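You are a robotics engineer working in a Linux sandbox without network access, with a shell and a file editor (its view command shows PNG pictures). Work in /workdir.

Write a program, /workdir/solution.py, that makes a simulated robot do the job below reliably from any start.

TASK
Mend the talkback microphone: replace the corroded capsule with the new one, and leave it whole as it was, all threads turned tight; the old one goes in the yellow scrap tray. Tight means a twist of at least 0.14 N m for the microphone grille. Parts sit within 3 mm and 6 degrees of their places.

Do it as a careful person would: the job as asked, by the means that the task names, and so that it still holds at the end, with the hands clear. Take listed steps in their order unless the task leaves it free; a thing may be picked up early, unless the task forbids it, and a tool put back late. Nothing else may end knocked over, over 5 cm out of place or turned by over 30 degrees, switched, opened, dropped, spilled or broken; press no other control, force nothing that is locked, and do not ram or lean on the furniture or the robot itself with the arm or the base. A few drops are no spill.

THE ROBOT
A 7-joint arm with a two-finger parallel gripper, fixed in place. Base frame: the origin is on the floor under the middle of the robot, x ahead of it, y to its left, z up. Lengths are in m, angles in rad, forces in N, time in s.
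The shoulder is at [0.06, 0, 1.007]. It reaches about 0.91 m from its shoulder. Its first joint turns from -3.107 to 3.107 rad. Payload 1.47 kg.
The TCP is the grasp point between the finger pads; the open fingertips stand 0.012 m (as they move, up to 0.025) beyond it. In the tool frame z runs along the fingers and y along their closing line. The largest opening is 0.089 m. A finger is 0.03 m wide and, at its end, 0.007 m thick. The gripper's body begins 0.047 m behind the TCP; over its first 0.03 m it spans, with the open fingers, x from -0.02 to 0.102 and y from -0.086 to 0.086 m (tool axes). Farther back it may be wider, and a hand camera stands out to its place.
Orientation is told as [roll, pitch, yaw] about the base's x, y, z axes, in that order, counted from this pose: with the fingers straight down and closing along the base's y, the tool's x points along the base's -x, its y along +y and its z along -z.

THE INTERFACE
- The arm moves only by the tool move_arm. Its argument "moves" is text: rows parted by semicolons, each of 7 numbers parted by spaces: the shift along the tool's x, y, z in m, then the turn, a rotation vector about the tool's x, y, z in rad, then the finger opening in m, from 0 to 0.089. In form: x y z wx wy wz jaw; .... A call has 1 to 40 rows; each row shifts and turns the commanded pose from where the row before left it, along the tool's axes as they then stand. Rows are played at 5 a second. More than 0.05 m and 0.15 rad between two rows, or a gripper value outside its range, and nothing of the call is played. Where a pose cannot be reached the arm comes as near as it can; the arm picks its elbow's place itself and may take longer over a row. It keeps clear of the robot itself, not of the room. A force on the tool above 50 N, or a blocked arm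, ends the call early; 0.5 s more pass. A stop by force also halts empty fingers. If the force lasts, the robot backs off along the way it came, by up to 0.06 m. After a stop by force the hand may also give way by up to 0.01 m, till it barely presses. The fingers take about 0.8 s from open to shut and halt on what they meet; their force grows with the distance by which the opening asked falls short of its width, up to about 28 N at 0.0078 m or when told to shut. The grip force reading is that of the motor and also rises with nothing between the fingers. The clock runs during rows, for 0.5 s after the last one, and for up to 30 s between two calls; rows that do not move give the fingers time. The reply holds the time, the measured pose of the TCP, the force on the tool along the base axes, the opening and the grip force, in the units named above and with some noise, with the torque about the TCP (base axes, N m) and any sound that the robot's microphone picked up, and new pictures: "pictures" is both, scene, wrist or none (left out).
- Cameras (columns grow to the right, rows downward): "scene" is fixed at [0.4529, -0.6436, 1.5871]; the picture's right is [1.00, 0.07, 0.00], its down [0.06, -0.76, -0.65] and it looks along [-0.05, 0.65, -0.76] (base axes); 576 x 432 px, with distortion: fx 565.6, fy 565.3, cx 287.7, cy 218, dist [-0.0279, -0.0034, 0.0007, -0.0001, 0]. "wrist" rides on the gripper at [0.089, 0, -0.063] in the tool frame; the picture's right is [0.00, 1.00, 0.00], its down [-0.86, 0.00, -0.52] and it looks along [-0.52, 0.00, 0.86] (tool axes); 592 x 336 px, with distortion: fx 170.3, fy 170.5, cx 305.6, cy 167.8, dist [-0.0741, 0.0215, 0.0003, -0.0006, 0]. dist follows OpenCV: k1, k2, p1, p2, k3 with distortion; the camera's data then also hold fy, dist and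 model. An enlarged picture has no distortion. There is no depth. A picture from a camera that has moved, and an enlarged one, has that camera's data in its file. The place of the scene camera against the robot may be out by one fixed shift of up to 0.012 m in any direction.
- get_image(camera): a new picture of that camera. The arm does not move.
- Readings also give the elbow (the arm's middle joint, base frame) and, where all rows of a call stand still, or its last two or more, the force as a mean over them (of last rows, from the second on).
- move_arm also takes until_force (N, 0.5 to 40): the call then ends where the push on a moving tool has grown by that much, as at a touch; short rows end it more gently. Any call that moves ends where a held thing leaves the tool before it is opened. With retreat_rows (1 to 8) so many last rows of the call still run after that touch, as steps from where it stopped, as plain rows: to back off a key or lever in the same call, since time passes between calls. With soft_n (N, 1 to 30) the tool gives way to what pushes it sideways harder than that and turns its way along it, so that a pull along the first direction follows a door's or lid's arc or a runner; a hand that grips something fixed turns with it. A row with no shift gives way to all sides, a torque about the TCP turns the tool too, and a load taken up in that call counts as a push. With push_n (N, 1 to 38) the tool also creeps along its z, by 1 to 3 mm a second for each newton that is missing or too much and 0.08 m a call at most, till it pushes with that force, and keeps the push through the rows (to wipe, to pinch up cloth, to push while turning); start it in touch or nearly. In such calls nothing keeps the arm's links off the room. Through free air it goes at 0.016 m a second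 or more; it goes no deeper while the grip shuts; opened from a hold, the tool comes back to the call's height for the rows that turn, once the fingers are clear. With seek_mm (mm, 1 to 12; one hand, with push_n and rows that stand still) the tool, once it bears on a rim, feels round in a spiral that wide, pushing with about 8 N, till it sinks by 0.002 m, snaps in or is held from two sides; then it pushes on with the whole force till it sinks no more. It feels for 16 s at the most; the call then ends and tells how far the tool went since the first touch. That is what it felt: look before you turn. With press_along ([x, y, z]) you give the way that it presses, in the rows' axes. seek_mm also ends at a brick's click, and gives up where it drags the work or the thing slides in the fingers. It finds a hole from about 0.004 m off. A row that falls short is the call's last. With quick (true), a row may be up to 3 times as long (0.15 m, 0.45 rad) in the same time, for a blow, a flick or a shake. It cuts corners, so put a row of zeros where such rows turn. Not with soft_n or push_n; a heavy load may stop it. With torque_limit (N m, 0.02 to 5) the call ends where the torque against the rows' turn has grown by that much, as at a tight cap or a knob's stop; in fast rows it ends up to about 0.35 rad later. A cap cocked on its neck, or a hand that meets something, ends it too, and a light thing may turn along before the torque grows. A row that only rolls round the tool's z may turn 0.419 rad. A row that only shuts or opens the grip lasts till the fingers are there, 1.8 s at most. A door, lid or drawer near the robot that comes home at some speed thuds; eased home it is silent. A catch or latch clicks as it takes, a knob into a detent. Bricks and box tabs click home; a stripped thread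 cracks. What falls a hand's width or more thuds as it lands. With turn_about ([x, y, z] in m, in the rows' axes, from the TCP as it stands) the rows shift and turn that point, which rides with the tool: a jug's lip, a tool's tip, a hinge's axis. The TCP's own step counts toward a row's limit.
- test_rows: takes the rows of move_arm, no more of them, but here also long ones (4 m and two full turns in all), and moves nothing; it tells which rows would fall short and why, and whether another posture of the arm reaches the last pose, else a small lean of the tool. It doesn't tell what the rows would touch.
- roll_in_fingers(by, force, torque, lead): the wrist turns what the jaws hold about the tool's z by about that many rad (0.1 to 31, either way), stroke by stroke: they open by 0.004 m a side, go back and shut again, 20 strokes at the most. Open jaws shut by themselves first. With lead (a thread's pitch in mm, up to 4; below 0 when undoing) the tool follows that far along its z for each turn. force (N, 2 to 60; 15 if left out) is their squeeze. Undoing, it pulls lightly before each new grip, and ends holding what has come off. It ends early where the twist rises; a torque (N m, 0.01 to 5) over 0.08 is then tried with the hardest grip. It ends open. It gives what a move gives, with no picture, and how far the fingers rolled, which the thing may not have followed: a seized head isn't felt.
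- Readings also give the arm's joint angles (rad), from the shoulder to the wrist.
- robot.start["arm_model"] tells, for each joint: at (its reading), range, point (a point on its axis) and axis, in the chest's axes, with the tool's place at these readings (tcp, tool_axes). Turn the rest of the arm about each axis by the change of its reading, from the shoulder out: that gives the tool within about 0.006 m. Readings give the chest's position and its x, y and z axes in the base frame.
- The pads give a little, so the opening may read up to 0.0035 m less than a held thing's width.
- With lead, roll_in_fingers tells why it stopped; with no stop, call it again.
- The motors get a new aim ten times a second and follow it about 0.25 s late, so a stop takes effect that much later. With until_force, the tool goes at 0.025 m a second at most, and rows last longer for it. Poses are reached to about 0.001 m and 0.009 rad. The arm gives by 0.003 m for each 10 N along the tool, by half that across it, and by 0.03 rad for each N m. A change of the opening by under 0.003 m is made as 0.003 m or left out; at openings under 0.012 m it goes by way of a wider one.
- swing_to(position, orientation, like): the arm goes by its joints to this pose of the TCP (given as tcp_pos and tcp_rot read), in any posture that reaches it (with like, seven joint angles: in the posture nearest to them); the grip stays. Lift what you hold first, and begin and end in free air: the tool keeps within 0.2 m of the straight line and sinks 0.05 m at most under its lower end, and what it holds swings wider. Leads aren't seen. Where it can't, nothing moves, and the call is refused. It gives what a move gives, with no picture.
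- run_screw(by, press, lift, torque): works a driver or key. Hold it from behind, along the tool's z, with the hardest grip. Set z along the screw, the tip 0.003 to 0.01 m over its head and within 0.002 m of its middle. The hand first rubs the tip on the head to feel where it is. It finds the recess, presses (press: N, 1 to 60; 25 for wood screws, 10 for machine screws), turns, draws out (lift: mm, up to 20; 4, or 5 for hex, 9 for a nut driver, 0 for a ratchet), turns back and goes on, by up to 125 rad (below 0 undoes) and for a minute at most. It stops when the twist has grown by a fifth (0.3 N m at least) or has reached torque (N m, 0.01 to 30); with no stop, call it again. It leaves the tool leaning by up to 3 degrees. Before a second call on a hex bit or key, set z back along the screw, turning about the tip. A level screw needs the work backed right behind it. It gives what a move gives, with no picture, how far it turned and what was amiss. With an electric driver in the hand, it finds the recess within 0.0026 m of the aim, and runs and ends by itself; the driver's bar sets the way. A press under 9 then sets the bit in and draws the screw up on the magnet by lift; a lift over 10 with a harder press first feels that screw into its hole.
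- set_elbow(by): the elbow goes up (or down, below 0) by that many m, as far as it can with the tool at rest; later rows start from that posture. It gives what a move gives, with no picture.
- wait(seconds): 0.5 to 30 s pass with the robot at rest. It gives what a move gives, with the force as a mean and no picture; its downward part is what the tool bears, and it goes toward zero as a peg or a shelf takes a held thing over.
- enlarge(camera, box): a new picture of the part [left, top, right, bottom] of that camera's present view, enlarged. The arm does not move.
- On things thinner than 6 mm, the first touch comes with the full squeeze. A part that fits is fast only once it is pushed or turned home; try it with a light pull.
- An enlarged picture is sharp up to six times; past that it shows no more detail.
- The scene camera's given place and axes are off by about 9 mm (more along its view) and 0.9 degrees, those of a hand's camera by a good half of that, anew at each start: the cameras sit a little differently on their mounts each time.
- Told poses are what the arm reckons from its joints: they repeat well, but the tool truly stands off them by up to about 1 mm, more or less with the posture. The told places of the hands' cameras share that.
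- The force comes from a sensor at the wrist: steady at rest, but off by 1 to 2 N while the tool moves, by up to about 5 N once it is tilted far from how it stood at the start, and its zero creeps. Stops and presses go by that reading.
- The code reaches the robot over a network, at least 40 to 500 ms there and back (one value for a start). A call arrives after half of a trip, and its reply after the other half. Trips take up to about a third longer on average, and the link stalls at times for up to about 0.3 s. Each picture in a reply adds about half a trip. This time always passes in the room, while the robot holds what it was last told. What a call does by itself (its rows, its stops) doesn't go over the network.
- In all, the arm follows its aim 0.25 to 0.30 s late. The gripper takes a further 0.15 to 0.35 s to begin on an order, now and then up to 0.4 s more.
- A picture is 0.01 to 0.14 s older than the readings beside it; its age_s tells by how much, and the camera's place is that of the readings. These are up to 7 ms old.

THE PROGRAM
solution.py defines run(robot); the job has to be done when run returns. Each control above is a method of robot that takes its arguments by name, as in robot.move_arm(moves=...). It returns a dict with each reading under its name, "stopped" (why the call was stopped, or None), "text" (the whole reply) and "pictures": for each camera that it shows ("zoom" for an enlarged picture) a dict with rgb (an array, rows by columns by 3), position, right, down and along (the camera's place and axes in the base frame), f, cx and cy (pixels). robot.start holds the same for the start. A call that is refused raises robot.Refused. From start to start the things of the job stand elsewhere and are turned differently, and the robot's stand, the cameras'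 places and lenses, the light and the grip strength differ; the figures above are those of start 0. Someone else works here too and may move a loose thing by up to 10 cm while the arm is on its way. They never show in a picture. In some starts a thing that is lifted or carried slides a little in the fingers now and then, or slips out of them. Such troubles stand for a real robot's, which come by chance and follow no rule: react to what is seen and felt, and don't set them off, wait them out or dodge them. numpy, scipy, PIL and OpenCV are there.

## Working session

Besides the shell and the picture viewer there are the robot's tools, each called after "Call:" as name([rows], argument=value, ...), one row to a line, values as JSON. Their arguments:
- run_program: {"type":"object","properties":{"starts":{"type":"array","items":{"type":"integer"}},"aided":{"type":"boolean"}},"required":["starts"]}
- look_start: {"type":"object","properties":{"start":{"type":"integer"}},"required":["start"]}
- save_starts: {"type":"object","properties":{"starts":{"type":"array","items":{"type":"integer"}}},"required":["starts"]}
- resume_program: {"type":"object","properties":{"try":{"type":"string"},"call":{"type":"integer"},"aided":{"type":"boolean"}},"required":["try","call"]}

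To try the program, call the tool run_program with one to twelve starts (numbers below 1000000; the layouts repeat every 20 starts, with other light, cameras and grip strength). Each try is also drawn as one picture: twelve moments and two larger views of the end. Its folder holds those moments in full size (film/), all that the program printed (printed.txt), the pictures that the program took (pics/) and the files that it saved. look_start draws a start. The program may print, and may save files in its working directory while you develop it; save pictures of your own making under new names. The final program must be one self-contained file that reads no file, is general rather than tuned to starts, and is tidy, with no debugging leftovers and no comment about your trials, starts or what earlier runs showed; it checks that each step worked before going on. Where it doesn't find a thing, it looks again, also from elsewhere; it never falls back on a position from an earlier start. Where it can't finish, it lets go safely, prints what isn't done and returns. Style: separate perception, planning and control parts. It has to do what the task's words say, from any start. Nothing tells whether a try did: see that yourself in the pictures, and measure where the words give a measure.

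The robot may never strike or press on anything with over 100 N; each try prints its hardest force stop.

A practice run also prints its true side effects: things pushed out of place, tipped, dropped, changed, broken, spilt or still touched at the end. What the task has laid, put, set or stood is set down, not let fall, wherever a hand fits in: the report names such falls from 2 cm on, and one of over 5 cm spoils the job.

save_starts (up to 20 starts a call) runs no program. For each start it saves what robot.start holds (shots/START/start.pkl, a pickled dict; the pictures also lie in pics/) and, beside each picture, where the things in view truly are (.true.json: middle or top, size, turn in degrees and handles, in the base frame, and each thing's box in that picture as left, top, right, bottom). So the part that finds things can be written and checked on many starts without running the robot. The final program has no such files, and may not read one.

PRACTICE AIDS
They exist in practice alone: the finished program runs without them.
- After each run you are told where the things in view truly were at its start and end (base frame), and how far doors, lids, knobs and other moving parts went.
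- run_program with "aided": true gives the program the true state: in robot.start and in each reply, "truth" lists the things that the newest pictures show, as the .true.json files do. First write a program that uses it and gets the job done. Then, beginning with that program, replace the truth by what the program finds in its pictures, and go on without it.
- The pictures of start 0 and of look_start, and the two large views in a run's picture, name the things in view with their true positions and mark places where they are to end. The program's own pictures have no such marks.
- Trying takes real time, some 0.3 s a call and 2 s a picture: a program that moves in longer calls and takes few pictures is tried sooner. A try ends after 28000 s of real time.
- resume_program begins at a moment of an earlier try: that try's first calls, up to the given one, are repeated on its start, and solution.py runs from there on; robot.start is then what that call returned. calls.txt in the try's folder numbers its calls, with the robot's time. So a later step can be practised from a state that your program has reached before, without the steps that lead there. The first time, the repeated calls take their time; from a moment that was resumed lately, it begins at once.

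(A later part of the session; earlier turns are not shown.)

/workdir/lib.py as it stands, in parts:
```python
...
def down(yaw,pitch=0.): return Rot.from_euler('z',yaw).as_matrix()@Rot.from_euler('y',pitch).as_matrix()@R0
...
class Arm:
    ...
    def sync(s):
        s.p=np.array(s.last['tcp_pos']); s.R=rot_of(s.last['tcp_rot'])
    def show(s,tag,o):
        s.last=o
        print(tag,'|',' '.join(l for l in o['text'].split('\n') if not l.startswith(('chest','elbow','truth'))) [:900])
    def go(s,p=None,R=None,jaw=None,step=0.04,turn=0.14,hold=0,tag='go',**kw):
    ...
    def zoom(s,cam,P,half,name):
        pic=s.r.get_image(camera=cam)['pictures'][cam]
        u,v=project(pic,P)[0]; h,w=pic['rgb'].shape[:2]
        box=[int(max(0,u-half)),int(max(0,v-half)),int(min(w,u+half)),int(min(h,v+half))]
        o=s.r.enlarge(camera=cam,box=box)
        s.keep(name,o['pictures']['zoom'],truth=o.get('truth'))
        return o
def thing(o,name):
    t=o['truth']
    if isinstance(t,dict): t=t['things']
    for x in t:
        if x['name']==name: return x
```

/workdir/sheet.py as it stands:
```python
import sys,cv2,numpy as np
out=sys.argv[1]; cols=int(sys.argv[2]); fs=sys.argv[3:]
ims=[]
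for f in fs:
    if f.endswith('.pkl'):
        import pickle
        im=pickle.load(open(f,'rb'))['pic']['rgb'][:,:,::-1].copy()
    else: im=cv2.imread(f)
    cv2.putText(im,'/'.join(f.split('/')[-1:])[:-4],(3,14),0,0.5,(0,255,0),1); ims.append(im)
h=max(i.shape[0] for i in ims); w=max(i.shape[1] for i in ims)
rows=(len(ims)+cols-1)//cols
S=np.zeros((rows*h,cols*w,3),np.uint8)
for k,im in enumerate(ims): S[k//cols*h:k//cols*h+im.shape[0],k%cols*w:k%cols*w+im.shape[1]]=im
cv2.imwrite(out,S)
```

View /workdir/tmp/a.png

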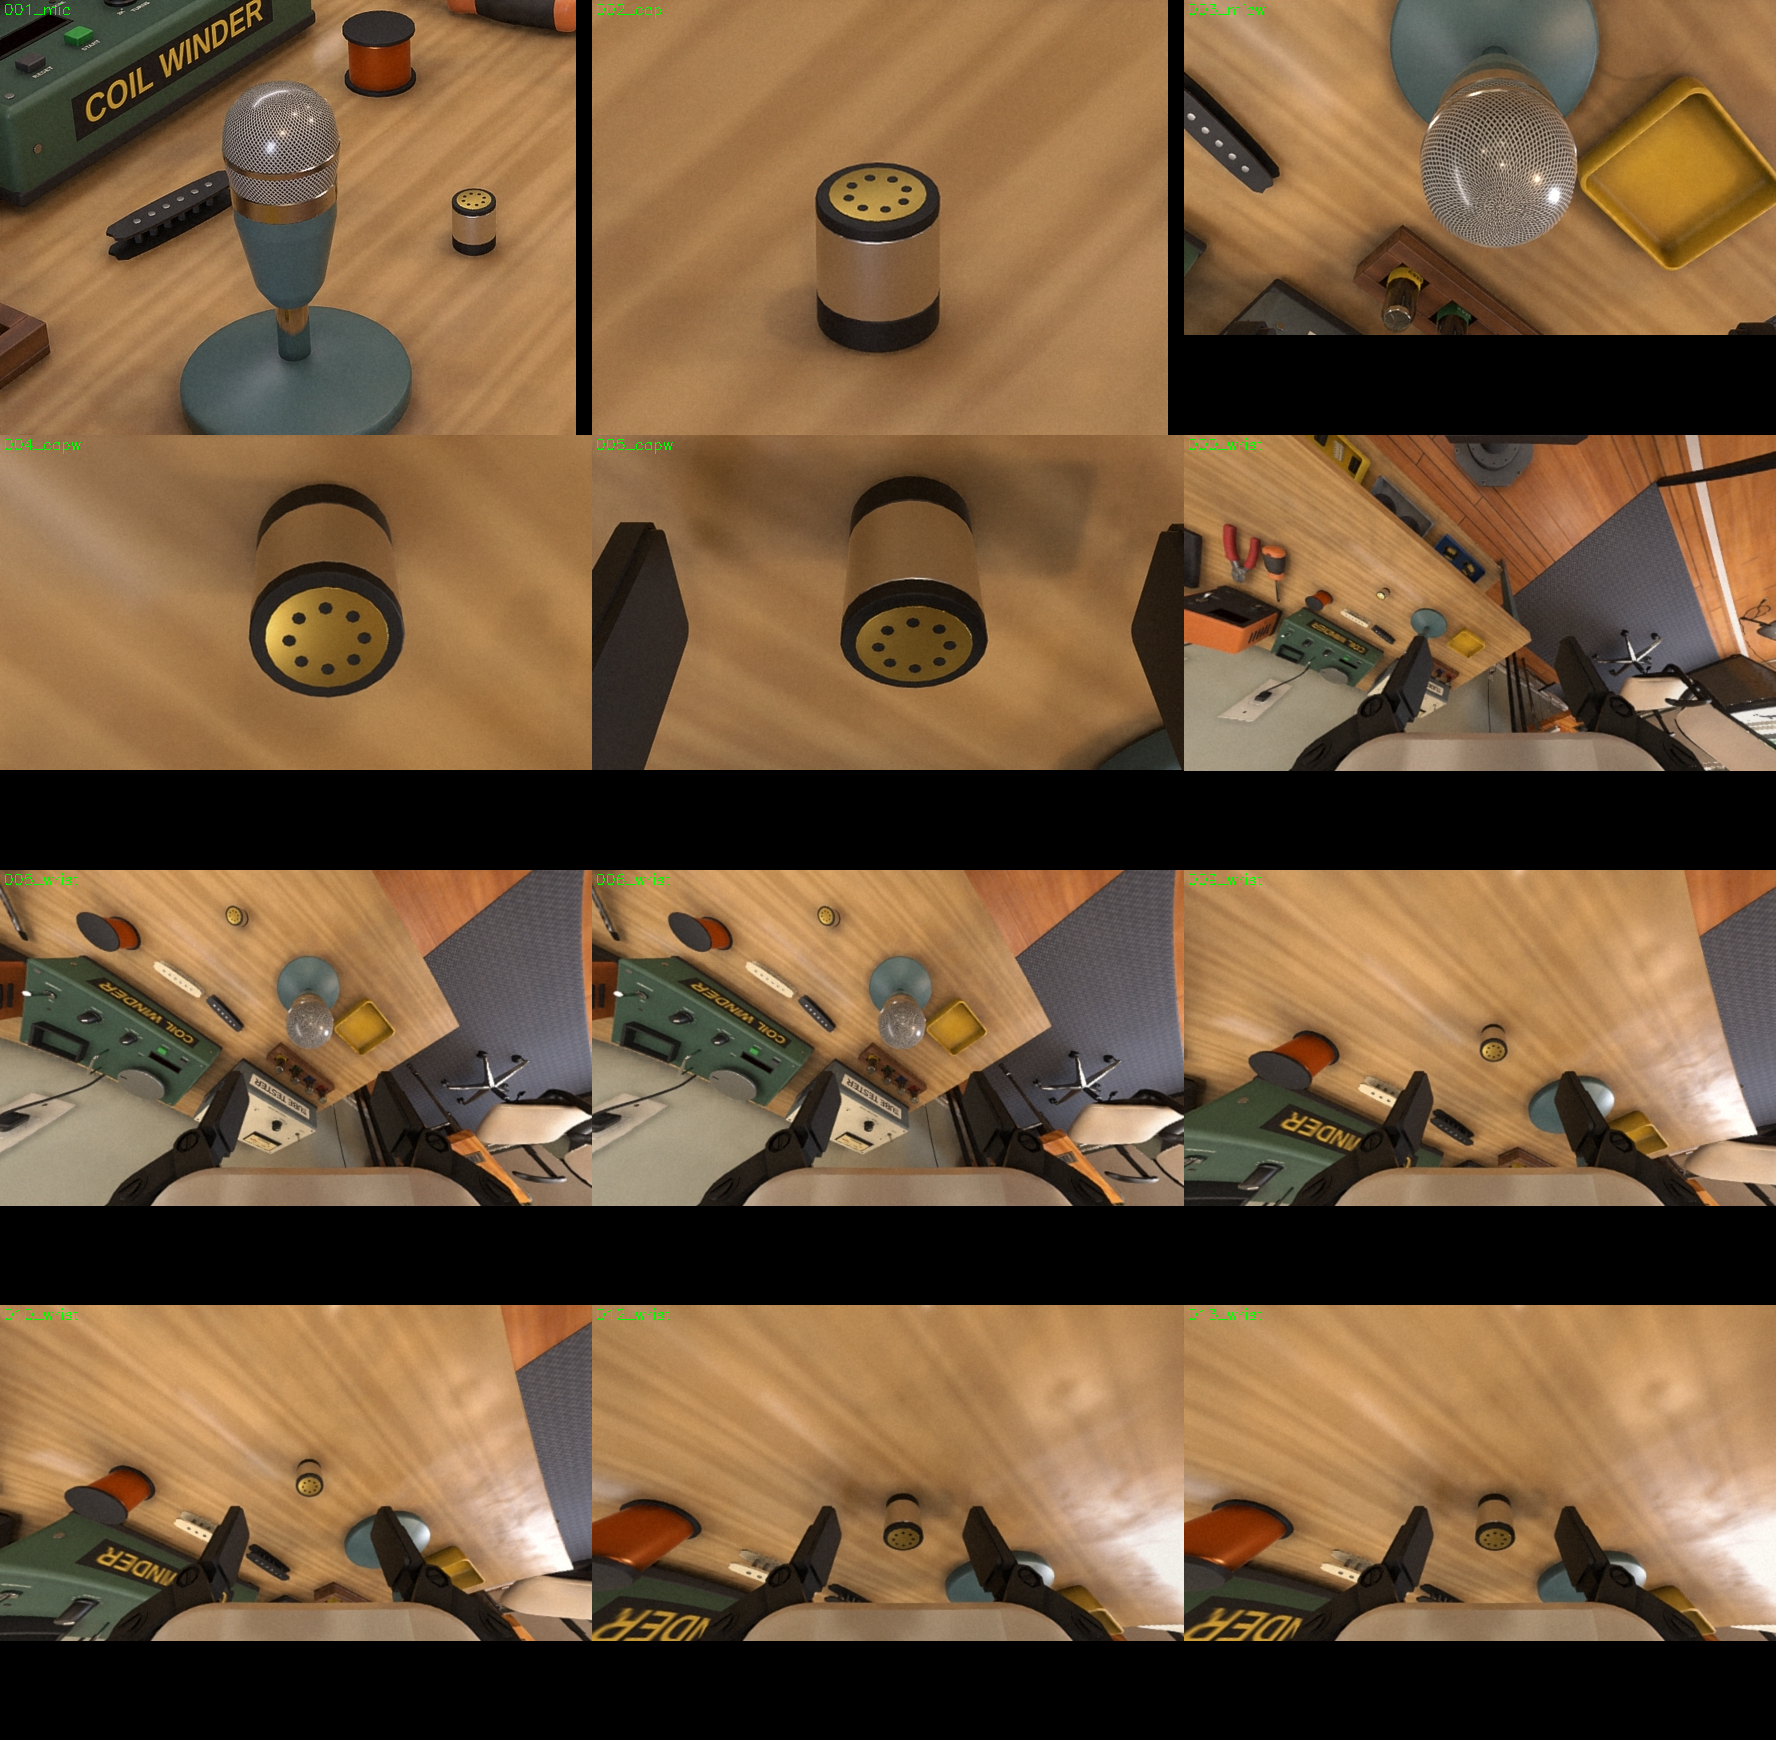

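```bash
cd /workdir; cat >> lib.py <<'EOF'
def brief(o):
    for x in o.get('truth') or []:
        if any(k in x['name'] for k in ('micro','capsule')): print('     ',x)
EOF
cat lib.py > solution.py; cat >> solution.py <<'EOF'
def run(robot):
    a=Arm(robot)
    m=np.array(thing(robot.start,'microphone grille')['centre'])
    Y=0.5
    a.go([m[0],m[1],1.10],down(Y))
    o=a.go([m[0],m[1],0.996],pictures='both',hold=2); brief(o)
    o=a.go(jaw=0.045,hold=5,pictures='both'); brief(o)
    for k in range(8):
        o=robot.roll_in_fingers(by=-3,force=25,lead=-1.5); a.show('roll',o); print({k:v for k,v in o.items() if k not in('text','pictures','truth')} if k==0 else '')
        o=a.zoom('scene',m,40,'mic'); brief(o)
        if a.last['grasp_force']>3: break
EOF
```

```text
(no output)
```

Call:
run_program(starts=[3], aided=true)

```text
start 3: the program ran to its end; ended at 216 s after 27 calls; force stops 0; side effects: none; picture: runs/003_start3/film.png
truly, at the start (base frame, m): talkback microphone middle [0.644, -0.215, 0.916], turned -135.0 degrees; new capsule middle [0.529, -0.323, 0.865], turned -87.0 degrees; microphone grille middle [0.644, -0.215, 0.996], turned -135.0 degrees; yellow scrap tray top [0.721, -0.099, 0.854], turned -135.0 degrees
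truly, at the end (base frame, m): talkback microphone middle [0.642, -0.216, 0.916], turned 15.0 degrees; new capsule middle [0.529, -0.323, 0.865], turned -87.0 degrees; microphone grille middle [0.642, -0.216, 1.001], turned 139.0 degrees; yellow scrap tray top [0.721, -0.099, 0.854], turned -135.0 degrees; yellow scrap tray middle [0.721, -0.099, 0.862], turned -135.0 degrees; vacuum tube middle [0.8, -0.275, 0.884], turned -135.0 degrees; vacuum tube middle [0.832, -0.242, 0.884], turned -135.0 degrees; pickup bobbin middle [0.693, -0.382, 0.858], turned 35.0 degrees; vacuum tube middle [0.865, -0.21, 0.884], turned -135.0 degrees; tube holder block middle [0.849, -0.226, 0.86], turned -45.0 degrees; pickup bobbin middle [0.622, -0.452, 0.858], turned 49.0 degrees; tube tester test button middle [0.87, -0.367, 0.934], slid to -0.0 (shut 0.0, open 0.003); vacuum tube middle [0.897, -0.177, 0.884], turned -135.0 degrees; pickup winder reset button middle [0.766, -0.461, 0.924], slid to -0.0 (shut 0.0, open 0.003); pickup winder start button middle [0.738, -0.49, 0.924], slid to -0.0 (shut 0.0, open 0.003); tube tester heater knob middle [0.955, -0.29, 0.939], turned to 0.0 degrees (shut 0.0, open 270.0)
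truly, parts that move: tube tester test button slides from 0 (shut) to 3 (open) mm: -0 at the start, -0 to -0 on the way, -0 at the end; pickup winder reset button slides from 0 (shut) to 3 (open) mm: -0 at the start, -0 to -0 on the way, -0 at the end; pickup winder start button slides from 0 (shut) to 3 (open) mm: -0 at the start, -0 to -0 on the way, -0 at the end; tube tester heater knob turns from 0 (shut) to 270 (open) degrees: 0 at the start, 0 to 0 on the way, 0 at the end
_z': [0.85, 0.88]}
      {'name': 'microphone grille', 'centre': [0.644, -0.215, 1.0], 'size': [0.054, 0.054, 0.056], 'yaw': 4.0, 'tilt': 0, 'foot_top_z': [0.972, 1.028]}
roll | time_s: 155.6 tcp_pos: [0.6428, -0.2141, 1.0027] tcp_rot: [0.019, -0.009, -1.374] wrist_force: [0.1, -0.1, -0.1] mean force: [0.05, -0.14, -0.13] wrist_torque: [0.0, 0.02, 0.0] opening: 0.0659 grasp_force: 0.1 joint angles: [-0.693, 0.555, 0.501, 1.248, -0.258, 1.381, -1.981] fingers rolled: -3.002 strokes: 3

      {'name': 'talkback microphone', 'centre': [0.644, -0.215, 0.916], 'size': [0.116, 0.116, 0.132], 'yaw': -135.0, 'tilt': 0, 'foot_top_z': [0.85, 0.982]}
      {'name': 'new capsule', 'centre': [0.529, -0.323, 0.865], 'size': [0.025, 0.025, 0.03], 'yaw': -87.0, 'tilt': 0, 'foot_top_z': [0.85, 0.88]}
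      {'name': 'microphone grille', 'centre': [0.644, -0.215, 1.001], 'size': [0.054, 0.054, 0.056], 'yaw': 177.0, 'tilt': 0, 'foot_top_z': [0.972, 1.029]}
roll | time_s: 186.5 tcp_pos: [0.6424, -0.2138, 1.0058] tcp_rot: [0.021, 0.0, -1.513] wrist_force: [0.1, 0.1, 0.1] mean force: [0.16, 0.03, 0.01] wrist_torque: [-0.02, 0.03, 0.0] opening: 0.0659 grasp_force: 0.0 joint angles: [-0.627, 0.539, 0.401, 1.239, -0.199, 1.382, -1.873] fingers rolled: -3.002 strokes: 3

      {'name': 'talkback microphone', 'centre': [0.644, -0.215, 0.916], 'size': [0.116, 0.116, 0.132], 'yaw': -135.0, 'tilt': 0, 'foot_top_z': [0.85, 0.982]}
      {'name': 'new capsule', 'centre': [0.529, -0.323, 0.865], 'size': [0.025, 0.025, 0.03], 'yaw': -87.0, 'tilt': 0, 'foot_top_z': [0.85, 0.88]}
      {'name': 'microphone grille', 'centre': [0.644, -0.215, 1.001], 'size': [0.054, 0.054, 0.056], 'yaw': -11.0, 'tilt': 0, 'foot_top_z': [0.973, 1.029]}
roll | time_s: 215.4 tcp_pos: [0.6412, -0.2147, 1.0039] tcp_rot: [0.0, -0.014, -0.647] wrist_force: [0.3, -0.2, 0.0] mean force: [0.24, -0.06, -0.16] wrist_torque: [0.02, 0.05, 0.0] opening: 0.0659 grasp_force: 0.0 joint angles: [-0.675, 0.555, 0.48, 1.237, -0.255, 1.395, -2.71] fingers rolled: -2.985 strokes: 3

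      {'name': 'talkback microphone', 'centre': [0.642, -0.216, 0.916], 'size': [0.116, 0.116, 0.132], 'yaw': 15.0, 'tilt': 0, 'foot_top_z': [0.85, 0.982]}
      {'name': 'new capsule', 'centre': [0.529, -0.323, 0.865], 'size': [0.025, 0.025, 0.03], 'yaw': -87.0, 'tilt': 0, 'foot_top_z': [0.85, 0.88]}
      {'name': 'microphone grille', 'centre': [0.642, -0.216, 1.001], 'size': [0.054, 0.054, 0.056], 'yaw': 139.0, 'tilt': 0, 'foot_top_z': [0.973, 1.029]}
```

```bash
cd /workdir; grep -v "new capsule" runs/003_start3/printed.txt | cut -c1-520;  python3 sheet.py tmp/a.png 4 runs/003_start3/*.pkl
```

```text
go | time_s: 4.1 tcp_pos: [0.6443, -0.2145, 1.1012] tcp_rot: [0.0, 0.0, 0.499] wrist_force: [0.0, 0.0, 0.3] wrist_torque: [0.01, 0.0, 0.0] opening: 0.0888 grasp_force: 0.0 joint angles: [-0.581, 0.761, 0.644, 0.627, -0.443, 1.838, 2.433] joints allow a turn about the tool's z of: [0.698, -5.585]
go | time_s: 6.6 tcp_pos: [0.6444, -0.2156, 0.9965] tcp_rot: [0.0, 0.0, 0.499] wrist_force: [0.3, -0.1, 0.1] mean force: [0.15, 0.21, -0.07] wrist_torque: [0.01, 0.04, 0.01] opening: 0.0888 grasp_force: 0.0 joint angles: [-0.803, 0.637, 0.709, 1.204, -0.401, 1.435, 2.499] joints allow a turn about the tool's z of: [0.698, -5.76]
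      {'name': 'talkback microphone', 'centre': [0.644, -0.215, 0.916], 'size': [0.116, 0.116, 0.132], 'yaw': -135.0, 'tilt': 0, 'foot_top_z': [0.85, 0.982]}
      {'name': 'microphone grille', 'centre': [0.644, -0.215, 0.996], 'size': [0.054, 0.054, 0.056], 'yaw': -135.0, 'tilt': 0, 'foot_top_z': [0.968, 1.025]}
go | time_s: 9.5 tcp_pos: [0.6439, -0.2135, 0.9971] tcp_rot: [0.003, 0.0, 0.503] wrist_force: [-3.5, 3.0, 1.8] mean force: [-2.46, 2.03, 1.16] wrist_torque: [0.0, 0.05, -0.05] opening: 0.0527 grasp_force: 16.5 joint angles: [-0.803, 0.637, 0.71, 1.204, -0.4, 1.44, 2.498] joints allow a turn about the tool's z of: [0.698, -5.76]
      {'name': 'talkback microphone', 'centre': [0.644, -0.215, 0.916], 'size': [0.116, 0.116, 0.132], 'yaw': -135.0, 'tilt': 0, 'foot_top_z': [0.85, 0.982]}
      {'name': 'microphone grille', 'centre': [0.644, -0.215, 0.996], 'size': [0.054, 0.054, 0.056], 'yaw': -135.0, 'tilt': 0, 'foot_top_z': [0.968, 1.025]}
roll | time_s: 20.8 tcp_pos: [0.642, -0.2143, 0.9978] tcp_rot: [-0.003, -0.002, -2.782] wrist_force: [0.2, 0.1, -0.2] mean force: [0.13, 0.0, -0.24] wrist_torque: [-0.02, 0.03, 0.0] opening: 0.0655 grasp_force: 0.2 joint angles: [-0.967, 0.761, 1.047, 1.192, -0.639, 1.52, -0.389] fingers rolled: -3.002 strokes: 2
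{'stopped': None, 'time_s': 20.8, 'tcp_pos': [0.642, -0.2143, 0.9978], 'tcp_rot': [-0.003, -0.002, -2.782], 'wrist_force': [0.2, 0.1, -0.2], 'mean force': [0.13, 0.0, -0.24], 'wrist_torque': [-0.02, 0.03, 0.0], 'opening': 0.0655, 'grasp_force': 0.2, 'joint angles': [-0.967, 0.761, 1.047, 1.192, -0.639, 1.52, -0.389], 'elbow': [0.2228, -0.156, 1.2008], 'chest position': [0.0001, 0.0001, 1.0071], 'chest axes': [[1.0, 0.0, 0.0], [0.0, 1.0, 0.0], [0.0, 0.0, 1.0]], 'fingers rolled': -3.002, 'strokes': 2}
      {'name': 'talkback microphone', 'centre': [0.644, -0.215, 0.916], 'size': [0.116, 0.116, 0.132], 'yaw': -135.0, 'tilt': 0, 'foot_top_z': [0.85, 0.982]}
      {'name': 'microphone grille', 'centre': [0.644, -0.215, 0.997], 'size': [0.054, 0.054, 0.056], 'yaw': 37.0, 'tilt': 0, 'foot_top_z': [0.969, 1.025]}
roll | time_s: 44.5 tcp_pos: [0.6432, -0.2135, 0.9993] tcp_rot: [-0.005, 0.002, -1.876] wrist_force: [0.0, 0.0, -0.2] mean force: [-0.09, 0.02, -0.13] wrist_torque: [0.0, 0.01, 0.0] opening: 0.0655 grasp_force: 0.1 joint angles: [-0.93, 0.733, 0.976, 1.183, -0.586, 1.508, -1.319] fingers rolled: -3.002 strokes: 3

      {'name': 'talkback microphone', 'centre': [0.644, -0.215, 0.916], 'size': [0.116, 0.116, 0.132], 'yaw': -135.0, 'tilt': 0, 'foot_top_z': [0.85, 0.982]}
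      {'name': 'microphone grille', 'centre': [0.644, -0.215, 0.998], 'size': [0.054, 0.054, 0.056], 'yaw': -152.0, 'tilt': 0, 'foot_top_z': [0.97, 1.026]}
roll | time_s: 64.8 tcp_pos: [0.6428, -0.214, 1.0003] tcp_rot: [-0.007, 0.002, -0.965] wrist_force: [0.0, 0.0, 0.0] mean force: [-0.01, 0.06, -0.14] wrist_torque: [-0.01, 0.0, 0.0] opening: 0.0655 grasp_force: 0.1 joint angles: [-0.916, 0.721, 0.951, 1.183, -0.572, 1.506, -2.236] fingers rolled: -3.002 strokes: 3

      {'name': 'talkback microphone', 'centre': [0.644, -0.215, 0.916], 'size': [0.116, 0.116, 0.132], 'yaw': -135.0, 'tilt': 0, 'foot_top_z': [0.85, 0.982]}
      {'name': 'microphone grille', 'centre': [0.644, -0.215, 0.999], 'size': [0.054, 0.054, 0.056], 'yaw': 20.0, 'tilt': 0, 'foot_top_z': [0.97, 1.027]}
roll | time_s: 94.2 tcp_pos: [0.6432, -0.2145, 1.0012] tcp_rot: [0.002, -0.012, -1.1] wrist_force: [0.2, -0.1, 0.0] mean force: [0.25, -0.1, -0.15] wrist_torque: [0.01, 0.04, 0.0] opening: 0.0655 grasp_force: 0.0 joint angles: [-0.84, 0.641, 0.77, 1.215, -0.442, 1.44, -2.162] fingers rolled: -3.002 strokes: 3

      {'name': 'talkback microphone', 'centre': [0.644, -0.215, 0.916], 'size': [0.116, 0.116, 0.132], 'yaw': -135.0, 'tilt': 0, 'foot_top_z': [0.85, 0.982]}
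      {'name': 'microphone grille', 'centre': [0.644, -0.215, 0.999], 'size': [0.054, 0.054, 0.056], 'yaw': -168.0, 'tilt': 0, 'foot_top_z': [0.971, 1.028]}
roll | time_s: 124.7 tcp_pos: [0.6427, -0.2141, 1.0024] tcp_rot: [0.019, -0.014, -1.245] wrist_force: [-0.2, 0.0, 0.1] mean force: [-0.15, 0.04, 0.09] wrist_torque: [-0.01, -0.03, 0.0] opening: 0.0659 grasp_force: 0.0 joint angles: [-0.77, 0.579, 0.625, 1.251, -0.333, 1.389, -2.07] fingers rolled: -3.002 strokes: 3

      {'name': 'talkback microphone', 'centre': [0.644, -0.215, 0.916], 'size': [0.116, 0.116, 0.132], 'yaw': -135.0, 'tilt': 0, 'foot_top_z': [0.85, 0.982]}
      {'name': 'microphone grille', 'centre': [0.644, -0.215, 1.0], 'size': [0.054, 0.054, 0.056], 'yaw': 4.0, 'tilt': 0, 'foot_top_z': [0.972, 1.028]}
roll | time_s: 155.6 tcp_pos: [0.6428, -0.2141, 1.0027] tcp_rot: [0.019, -0.009, -1.374] wrist_force: [0.1, -0.1, -0.1] mean force: [0.05, -0.14, -0.13] wrist_torque: [0.0, 0.02, 0.0] opening: 0.0659 grasp_force: 0.1 joint angles: [-0.693, 0.555, 0.501, 1.248, -0.258, 1.381, -1.981] fingers rolled: -3.002 strokes: 3

      {'name': 'talkback microphone', 'centre': [0.644, -0.215, 0.916], 'size': [0.116, 0.116, 0.132], 'yaw': -135.0, 'tilt': 0, 'foot_top_z': [0.85, 0.982]}
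      {'name': 'microphone grille', 'centre': [0.644, -0.215, 1.001], 'size': [0.054, 0.054, 0.056], 'yaw': 177.0, 'tilt': 0, 'foot_top_z': [0.972, 1.029]}
roll | time_s: 186.5 tcp_pos: [0.6424, -0.2138, 1.0058] tcp_rot: [0.021, 0.0, -1.513] wrist_force: [0.1, 0.1, 0.1] mean force: [0.16, 0.03, 0.01] wrist_torque: [-0.02, 0.03, 0.0] opening: 0.0659 grasp_force: 0.0 joint angles: [-0.627, 0.539, 0.401, 1.239, -0.199, 1.382, -1.873] fingers rolled: -3.002 strokes: 3

      {'name': 'talkback microphone', 'centre': [0.644, -0.215, 0.916], 'size': [0.116, 0.116, 0.132], 'yaw': -135.0, 'tilt': 0, 'foot_top_z': [0.85, 0.982]}
      {'name': 'microphone grille', 'centre': [0.644, -0.215, 1.001], 'size': [0.054, 0.054, 0.056], 'yaw': -11.0, 'tilt': 0, 'foot_top_z': [0.973, 1.029]}
roll | time_s: 215.4 tcp_pos: [0.6412, -0.2147, 1.0039] tcp_rot: [0.0, -0.014, -0.647] wrist_force: [0.3, -0.2, 0.0] mean force: [0.24, -0.06, -0.16] wrist_torque: [0.02, 0.05, 0.0] opening: 0.0659 grasp_force: 0.0 joint angles: [-0.675, 0.555, 0.48, 1.237, -0.255, 1.395, -2.71] fingers rolled: -2.985 strokes: 3

      {'name': 'talkback microphone', 'centre': [0.642, -0.216, 0.916], 'size': [0.116, 0.116, 0.132], 'yaw': 15.0, 'tilt': 0, 'foot_top_z': [0.85, 0.982]}
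      {'name': 'microphone grille', 'centre': [0.642, -0.216, 1.001], 'size': [0.054, 0.054, 0.056], 'yaw': 139.0, 'tilt': 0, 'foot_top_z': [0.973, 1.029]}
```

View /workdir/tmp/a.png

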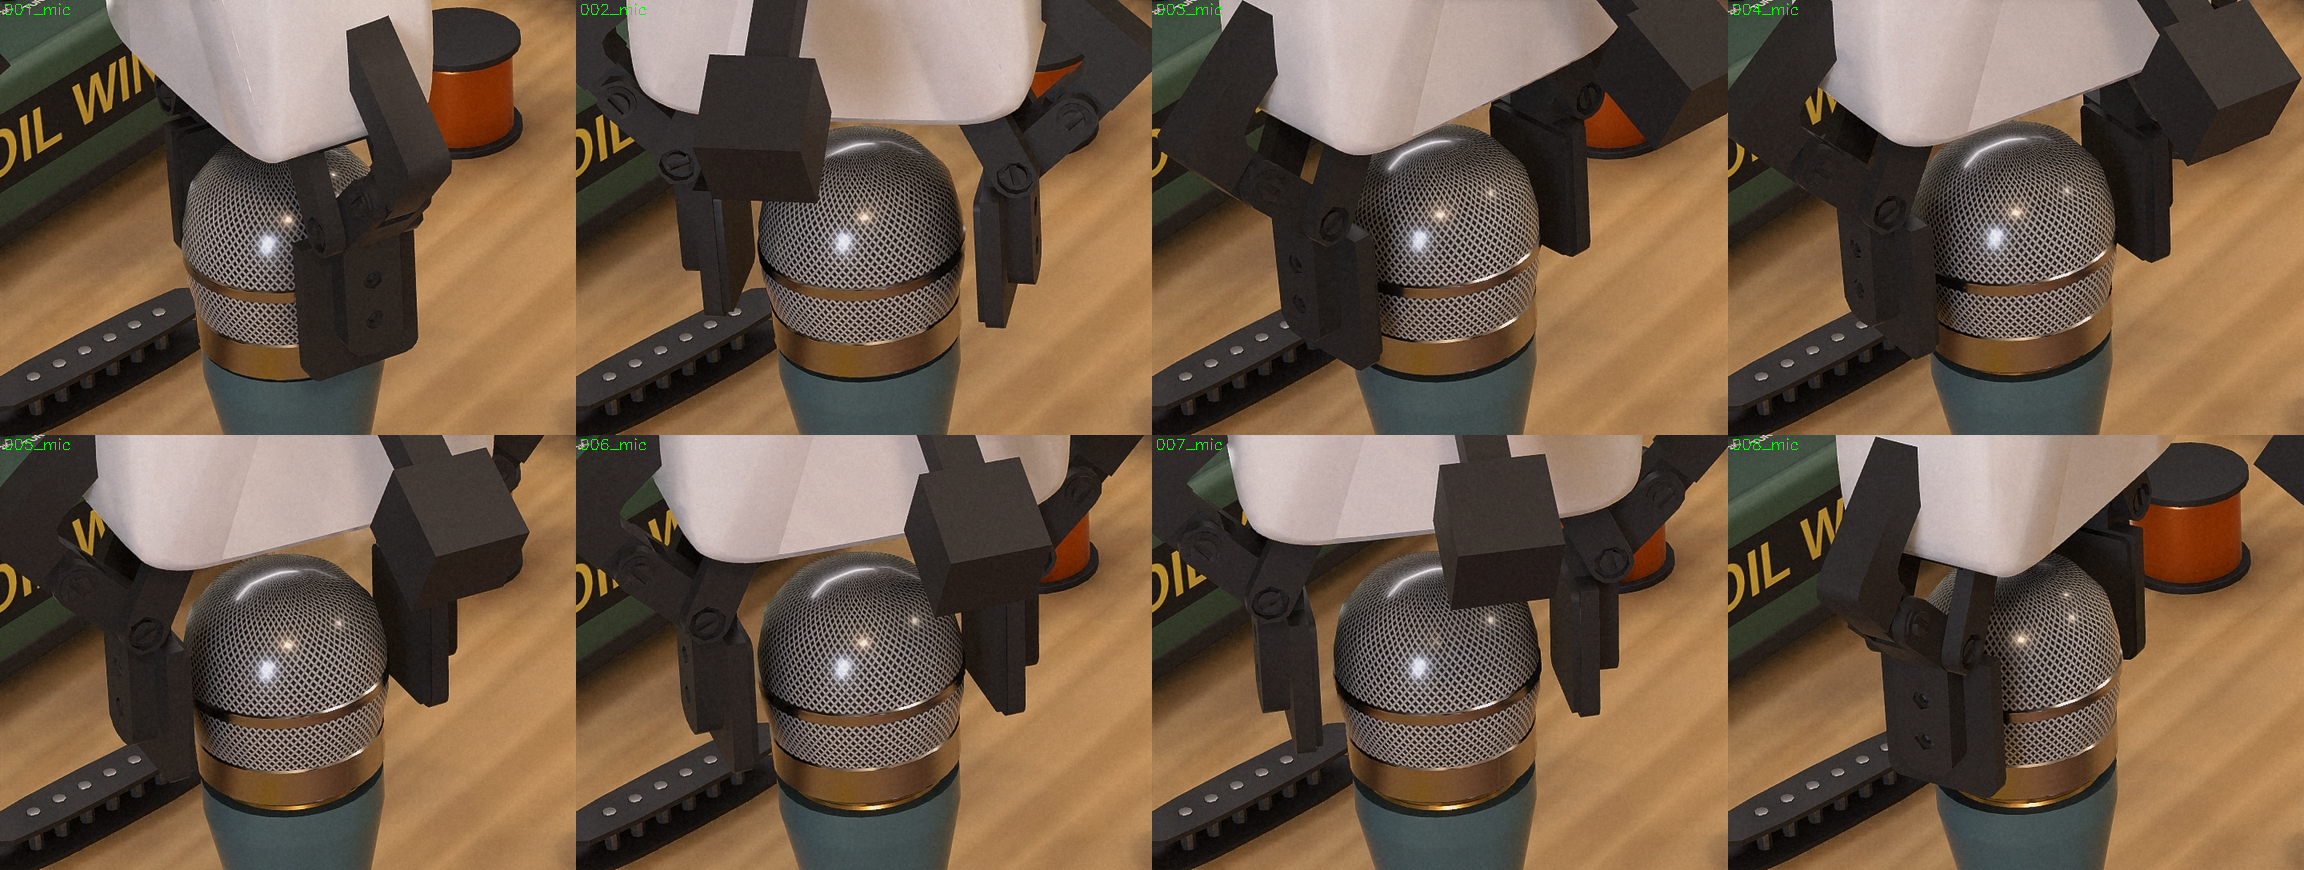

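```bash
cd /workdir; cat >> lib.py <<'EOF'
def line(tag,o):
    f=o.get('mean force',o['wrist_force'])
    extra=[l for l in o['text'].split('\n') if not l.startswith(('time_s','tcp_','wrist_','mean force','opening','grasp_','joint','elbow','chest','truth'))]
    t=''
    for x in o.get('truth') or []:
        if any(k in x['name'] for k in ('micro','capsule')): t+=' | %s %s y%d t%d'%(x['name'].split()[0][:4]+x['name'].split()[1][:2],x['centre'],x['yaw'],x.get('tilt',-1))
    print('%-8s t%.1f p%s r%s F%s T%s o%.4f g%.1f j7 %.2f'%(tag,o['time_s'],o['tcp_pos'],o['tcp_rot'],f,o['wrist_torque'],o['opening'],o['grasp_force'],o['joint angles'][6]),extra or '',t)
Arm.show=lambda s,tag,o:(setattr(s,'last',o),line(tag,o))
def spin(a,ang,dz=0.,hold=0,tag='spin',per=0.14,**kw):
    n=max(1,int(np.ceil(abs(ang)/per)))
    rows=[[0,0,dz/n,0,0,ang/n,a.jaw]]*n+[[0]*6+[a.jaw]]*hold
    o=a.r.move_arm(moves='; '.join(' '.join('%.6f'%v for v in r) for r in rows),**kw)
    a.show(tag,o)
    a.p=a.p+a.R[:,2]*dz; a.R=a.R@Rot.from_rotvec([0,0,ang]).as_matrix()
    if o['stopped']: a.sync()
    return o
EOF
cat lib.py > solution.py; cat >> solution.py <<'EOF'
def run(robot):
    a=Arm(robot)
    m=np.array(thing(robot.start,'microphone grille')['centre'])
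    Y=0.2
    a.go([m[0],m[1],1.10],down(Y))
    o=a.go([m[0],m[1],0.994],hold=3)
    o=a.go(jaw=0.04,hold=5)
    a.go(a.p+[0,0,0.015],step=0.003,hold=4,pictures='scene')
    a.go(a.p-[0,0,0.015],step=0.003,hold=4,pictures='scene')
    a.go(jaw=0.07,hold=4)
    a.go(jaw=0.04,hold=5)
    for k in range(4):
        spin(a,-0.03,hold=3)
    for s in range(5):
        for k in range(4):
            spin(a,-1.4,dz=-1.4/6.283*0.0015,hold=3,pictures='scene' if k==3 or s>2 else 'none')
        if s>=3:
            a.go(a.p+[0,0,0.001],hold=4,tag='pull')
            a.go(a.p-[0,0,0.001],hold=4,tag='back')
        a.go(jaw=0.07,hold=4)
        spin(a,5.6,per=0.41)
        a.go(jaw=0.04,hold=5)
EOF
```

```text
(no output)
```

Call:
run_program(starts=[3], aided=true)

```text
start 3: the program ran to its end; ended at 143 s after 50 calls; force stops 0; side effects: mic grille is still touched; picture: runs/004_start3/film.png
truly, at the start (base frame, m): talkback microphone middle [0.644, -0.215, 0.916], turned -135.0 degrees; new capsule middle [0.529, -0.323, 0.865], turned -87.0 degrees; microphone grille middle [0.644, -0.215, 0.996], turned -135.0 degrees; yellow scrap tray top [0.721, -0.099, 0.854], turned -135.0 degrees
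truly, at the end (base frame, m): talkback microphone middle [0.648, -0.214, 0.916], turned -118.0 degrees; new capsule middle [0.529, -0.323, 0.865], turned -87.0 degrees; microphone grille middle [0.648, -0.214, 1.001], turned 33.0 degrees; yellow scrap tray top [0.721, -0.099, 0.854], turned -135.0 degrees; yellow scrap tray middle [0.721, -0.099, 0.862], turned -135.0 degrees; vacuum tube middle [0.8, -0.275, 0.884], turned -135.0 degrees; vacuum tube middle [0.832, -0.242, 0.884], turned -135.0 degrees; pickup bobbin middle [0.693, -0.382, 0.858], turned 35.0 degrees; tube holder block middle [0.849, -0.226, 0.86], turned -45.0 degrees; vacuum tube middle [0.865, -0.21, 0.884], turned -135.0 degrees; pickup bobbin middle [0.622, -0.452, 0.858], turned 49.0 degrees; vacuum tube middle [0.897, -0.177, 0.884], turned -135.0 degrees; tube tester test button middle [0.87, -0.367, 0.934], slid to -0.0 (shut 0.0, open 0.003); pickup winder reset button middle [0.766, -0.461, 0.924], slid to -0.0 (shut 0.0, open 0.003); pickup winder start button middle [0.738, -0.49, 0.924], slid to -0.0 (shut 0.0, open 0.003); tube tester heater knob middle [0.955, -0.29, 0.939], turned to 0.0 degrees (shut 0.0, open 270.0)
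truly, parts that move: tube tester test button slides from 0 (shut) to 3 (open) mm: -0 at the start, -0 to -0 on the way, -0 at the end; pickup winder reset button slides from 0 (shut) to 3 (open) mm: -0 at the start, -0 to -0 on the way, -0 at the end; pickup winder start button slides from 0 (shut) to 3 (open) mm: -0 at the start, -0 to -0 on the way, -0 at the end; tube tester heater knob turns from 0 (shut) to 270 (open) degrees: 0 at the start, 0 to 0 on the way, 0 at the end
[0.6441, -0.2145, 0.9945] r[0.002, -0.003, 0.316] F[-0.35, 1.47, 0.58] T[-0.03, 0.0, 0.01] o0.0540 g28.2 j7 2.51   | talkmi [0.648, -0.214, 0.916] y-118 t0 | newca [0.529, -0.323, 0.865] y-87 t0 | micrgr [0.648, -0.214, 1.001] y76 t0
spin     t120.8 p[0.6467, -0.216, 0.9945] r[-0.005, 0.004, 1.72] F[7.86, -1.92, 0.49] T[-0.08, -0.09, -0.02] o0.0540 g28.2 j7 1.17   | talkmi [0.648, -0.214, 0.916] y-118 t0 | newca [0.529, -0.323, 0.865] y-87 t0 | micrgr [0.647, -0.213, 1.001] y156 t1
spin     t124.2 p[0.6471, -0.2131, 0.9957] r[-0.003, 0.01, 3.121] F[8.13, 0.29, 0.27] T[-0.02, -0.15, 0.0] o0.0540 g27.7 j7 -0.16   | talkmi [0.646, -0.214, 0.917] y-118 t1 | newca [0.529, -0.323, 0.865] y-87 t0 | micrgr [0.644, -0.214, 1.002] y-124 t1
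spin     t127.6 p[0.6468, -0.2109, 0.9951] r[0.007, 0.008, -1.758] F[6.47, 4.13, 0.18] T[0.05, -0.11, 0.02] o0.0540 g28.2 j7 -1.49   | talkmi [0.648, -0.214, 0.916] y-118 t0 | newca [0.529, -0.323, 0.865] y-87 t0 | micrgr [0.647, -0.215, 1.001] y-43 t1
spin     t131.0 p[0.6443, -0.2126, 0.9947] r[0.002, 0.005, -0.365] F[-1.48, 3.75, 0.54] T[0.01, 0.01, 0.01] o0.0540 g28.1 j7 -2.81   | talkmi [0.648, -0.214, 0.916] y-118 t0 | newca [0.529, -0.323, 0.865] y-87 t0 | micrgr [0.648, -0.214, 1.001] y37 t0
pull     t132.8 p[0.6443, -0.2126, 0.9947] r[0.002, 0.005, -0.365] F[-1.44, 3.77, 0.54] T[0.01, 0.02, 0.02] o0.0540 g27.6 j7 -2.81   | talkmi [0.648, -0.214, 0.916] y-118 t0 | newca [0.529, -0.323, 0.865] y-87 t0 | micrgr [0.648, -0.214, 1.001] y37 t0
back     t134.5 p[0.6443, -0.2126, 0.9947] r[0.002, 0.005, -0.365] F[-1.44, 3.78, 0.54] T[0.0, 0.02, 0.01] o0.0540 g27.9 j7 -2.81   | talkmi [0.648, -0.214, 0.916] y-118 t0 | newca [0.529, -0.323, 0.865] y-87 t0 | micrgr [0.648, -0.214, 1.001] y37 t0
go       t136.8 p[0.6441, -0.2153, 0.9943] r[0.004, -0.004, -0.374] F[-0.57, 1.19, 0.2] T[-0.03, -0.02, 0.0] o0.0695 g0.0 j7 -2.80   | talkmi [0.648, -0.214, 0.916] y-118 t0 | newca [0.529, -0.323, 0.865] y-87 t0 | micrgr [0.648, -0.214, 1.001] y34 t0
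spin     t140.4 p[0.6441, -0.2152, 0.9944] r[0.002, -0.002, 0.313] F[-0.6, -0.1, 0.3] T[0.01, -0.09, -0.01] o0.0695 g0.0 j7 2.51   | talkmi [0.648, -0.214, 0.916] y-118 t0 | newca [0.529, -0.323, 0.865] y-87 t0 | micrgr [0.648, -0.214, 1.001] y34 t0
go       t142.9 p[0.644, -0.2148, 0.9947] r[0.003, -0.002, 0.311] F[-0.77, 1.68, 0.52] T[0.03, -0.05, 0.0] o0.0525 g27.8 j7 2.51   | talkmi [0.648, -0.214, 0.916] y-118 t0 | newca [0.529, -0.323, 0.865] y-87 t0 | micrgr [0.648, -0.214, 1.001] y33 t0
```

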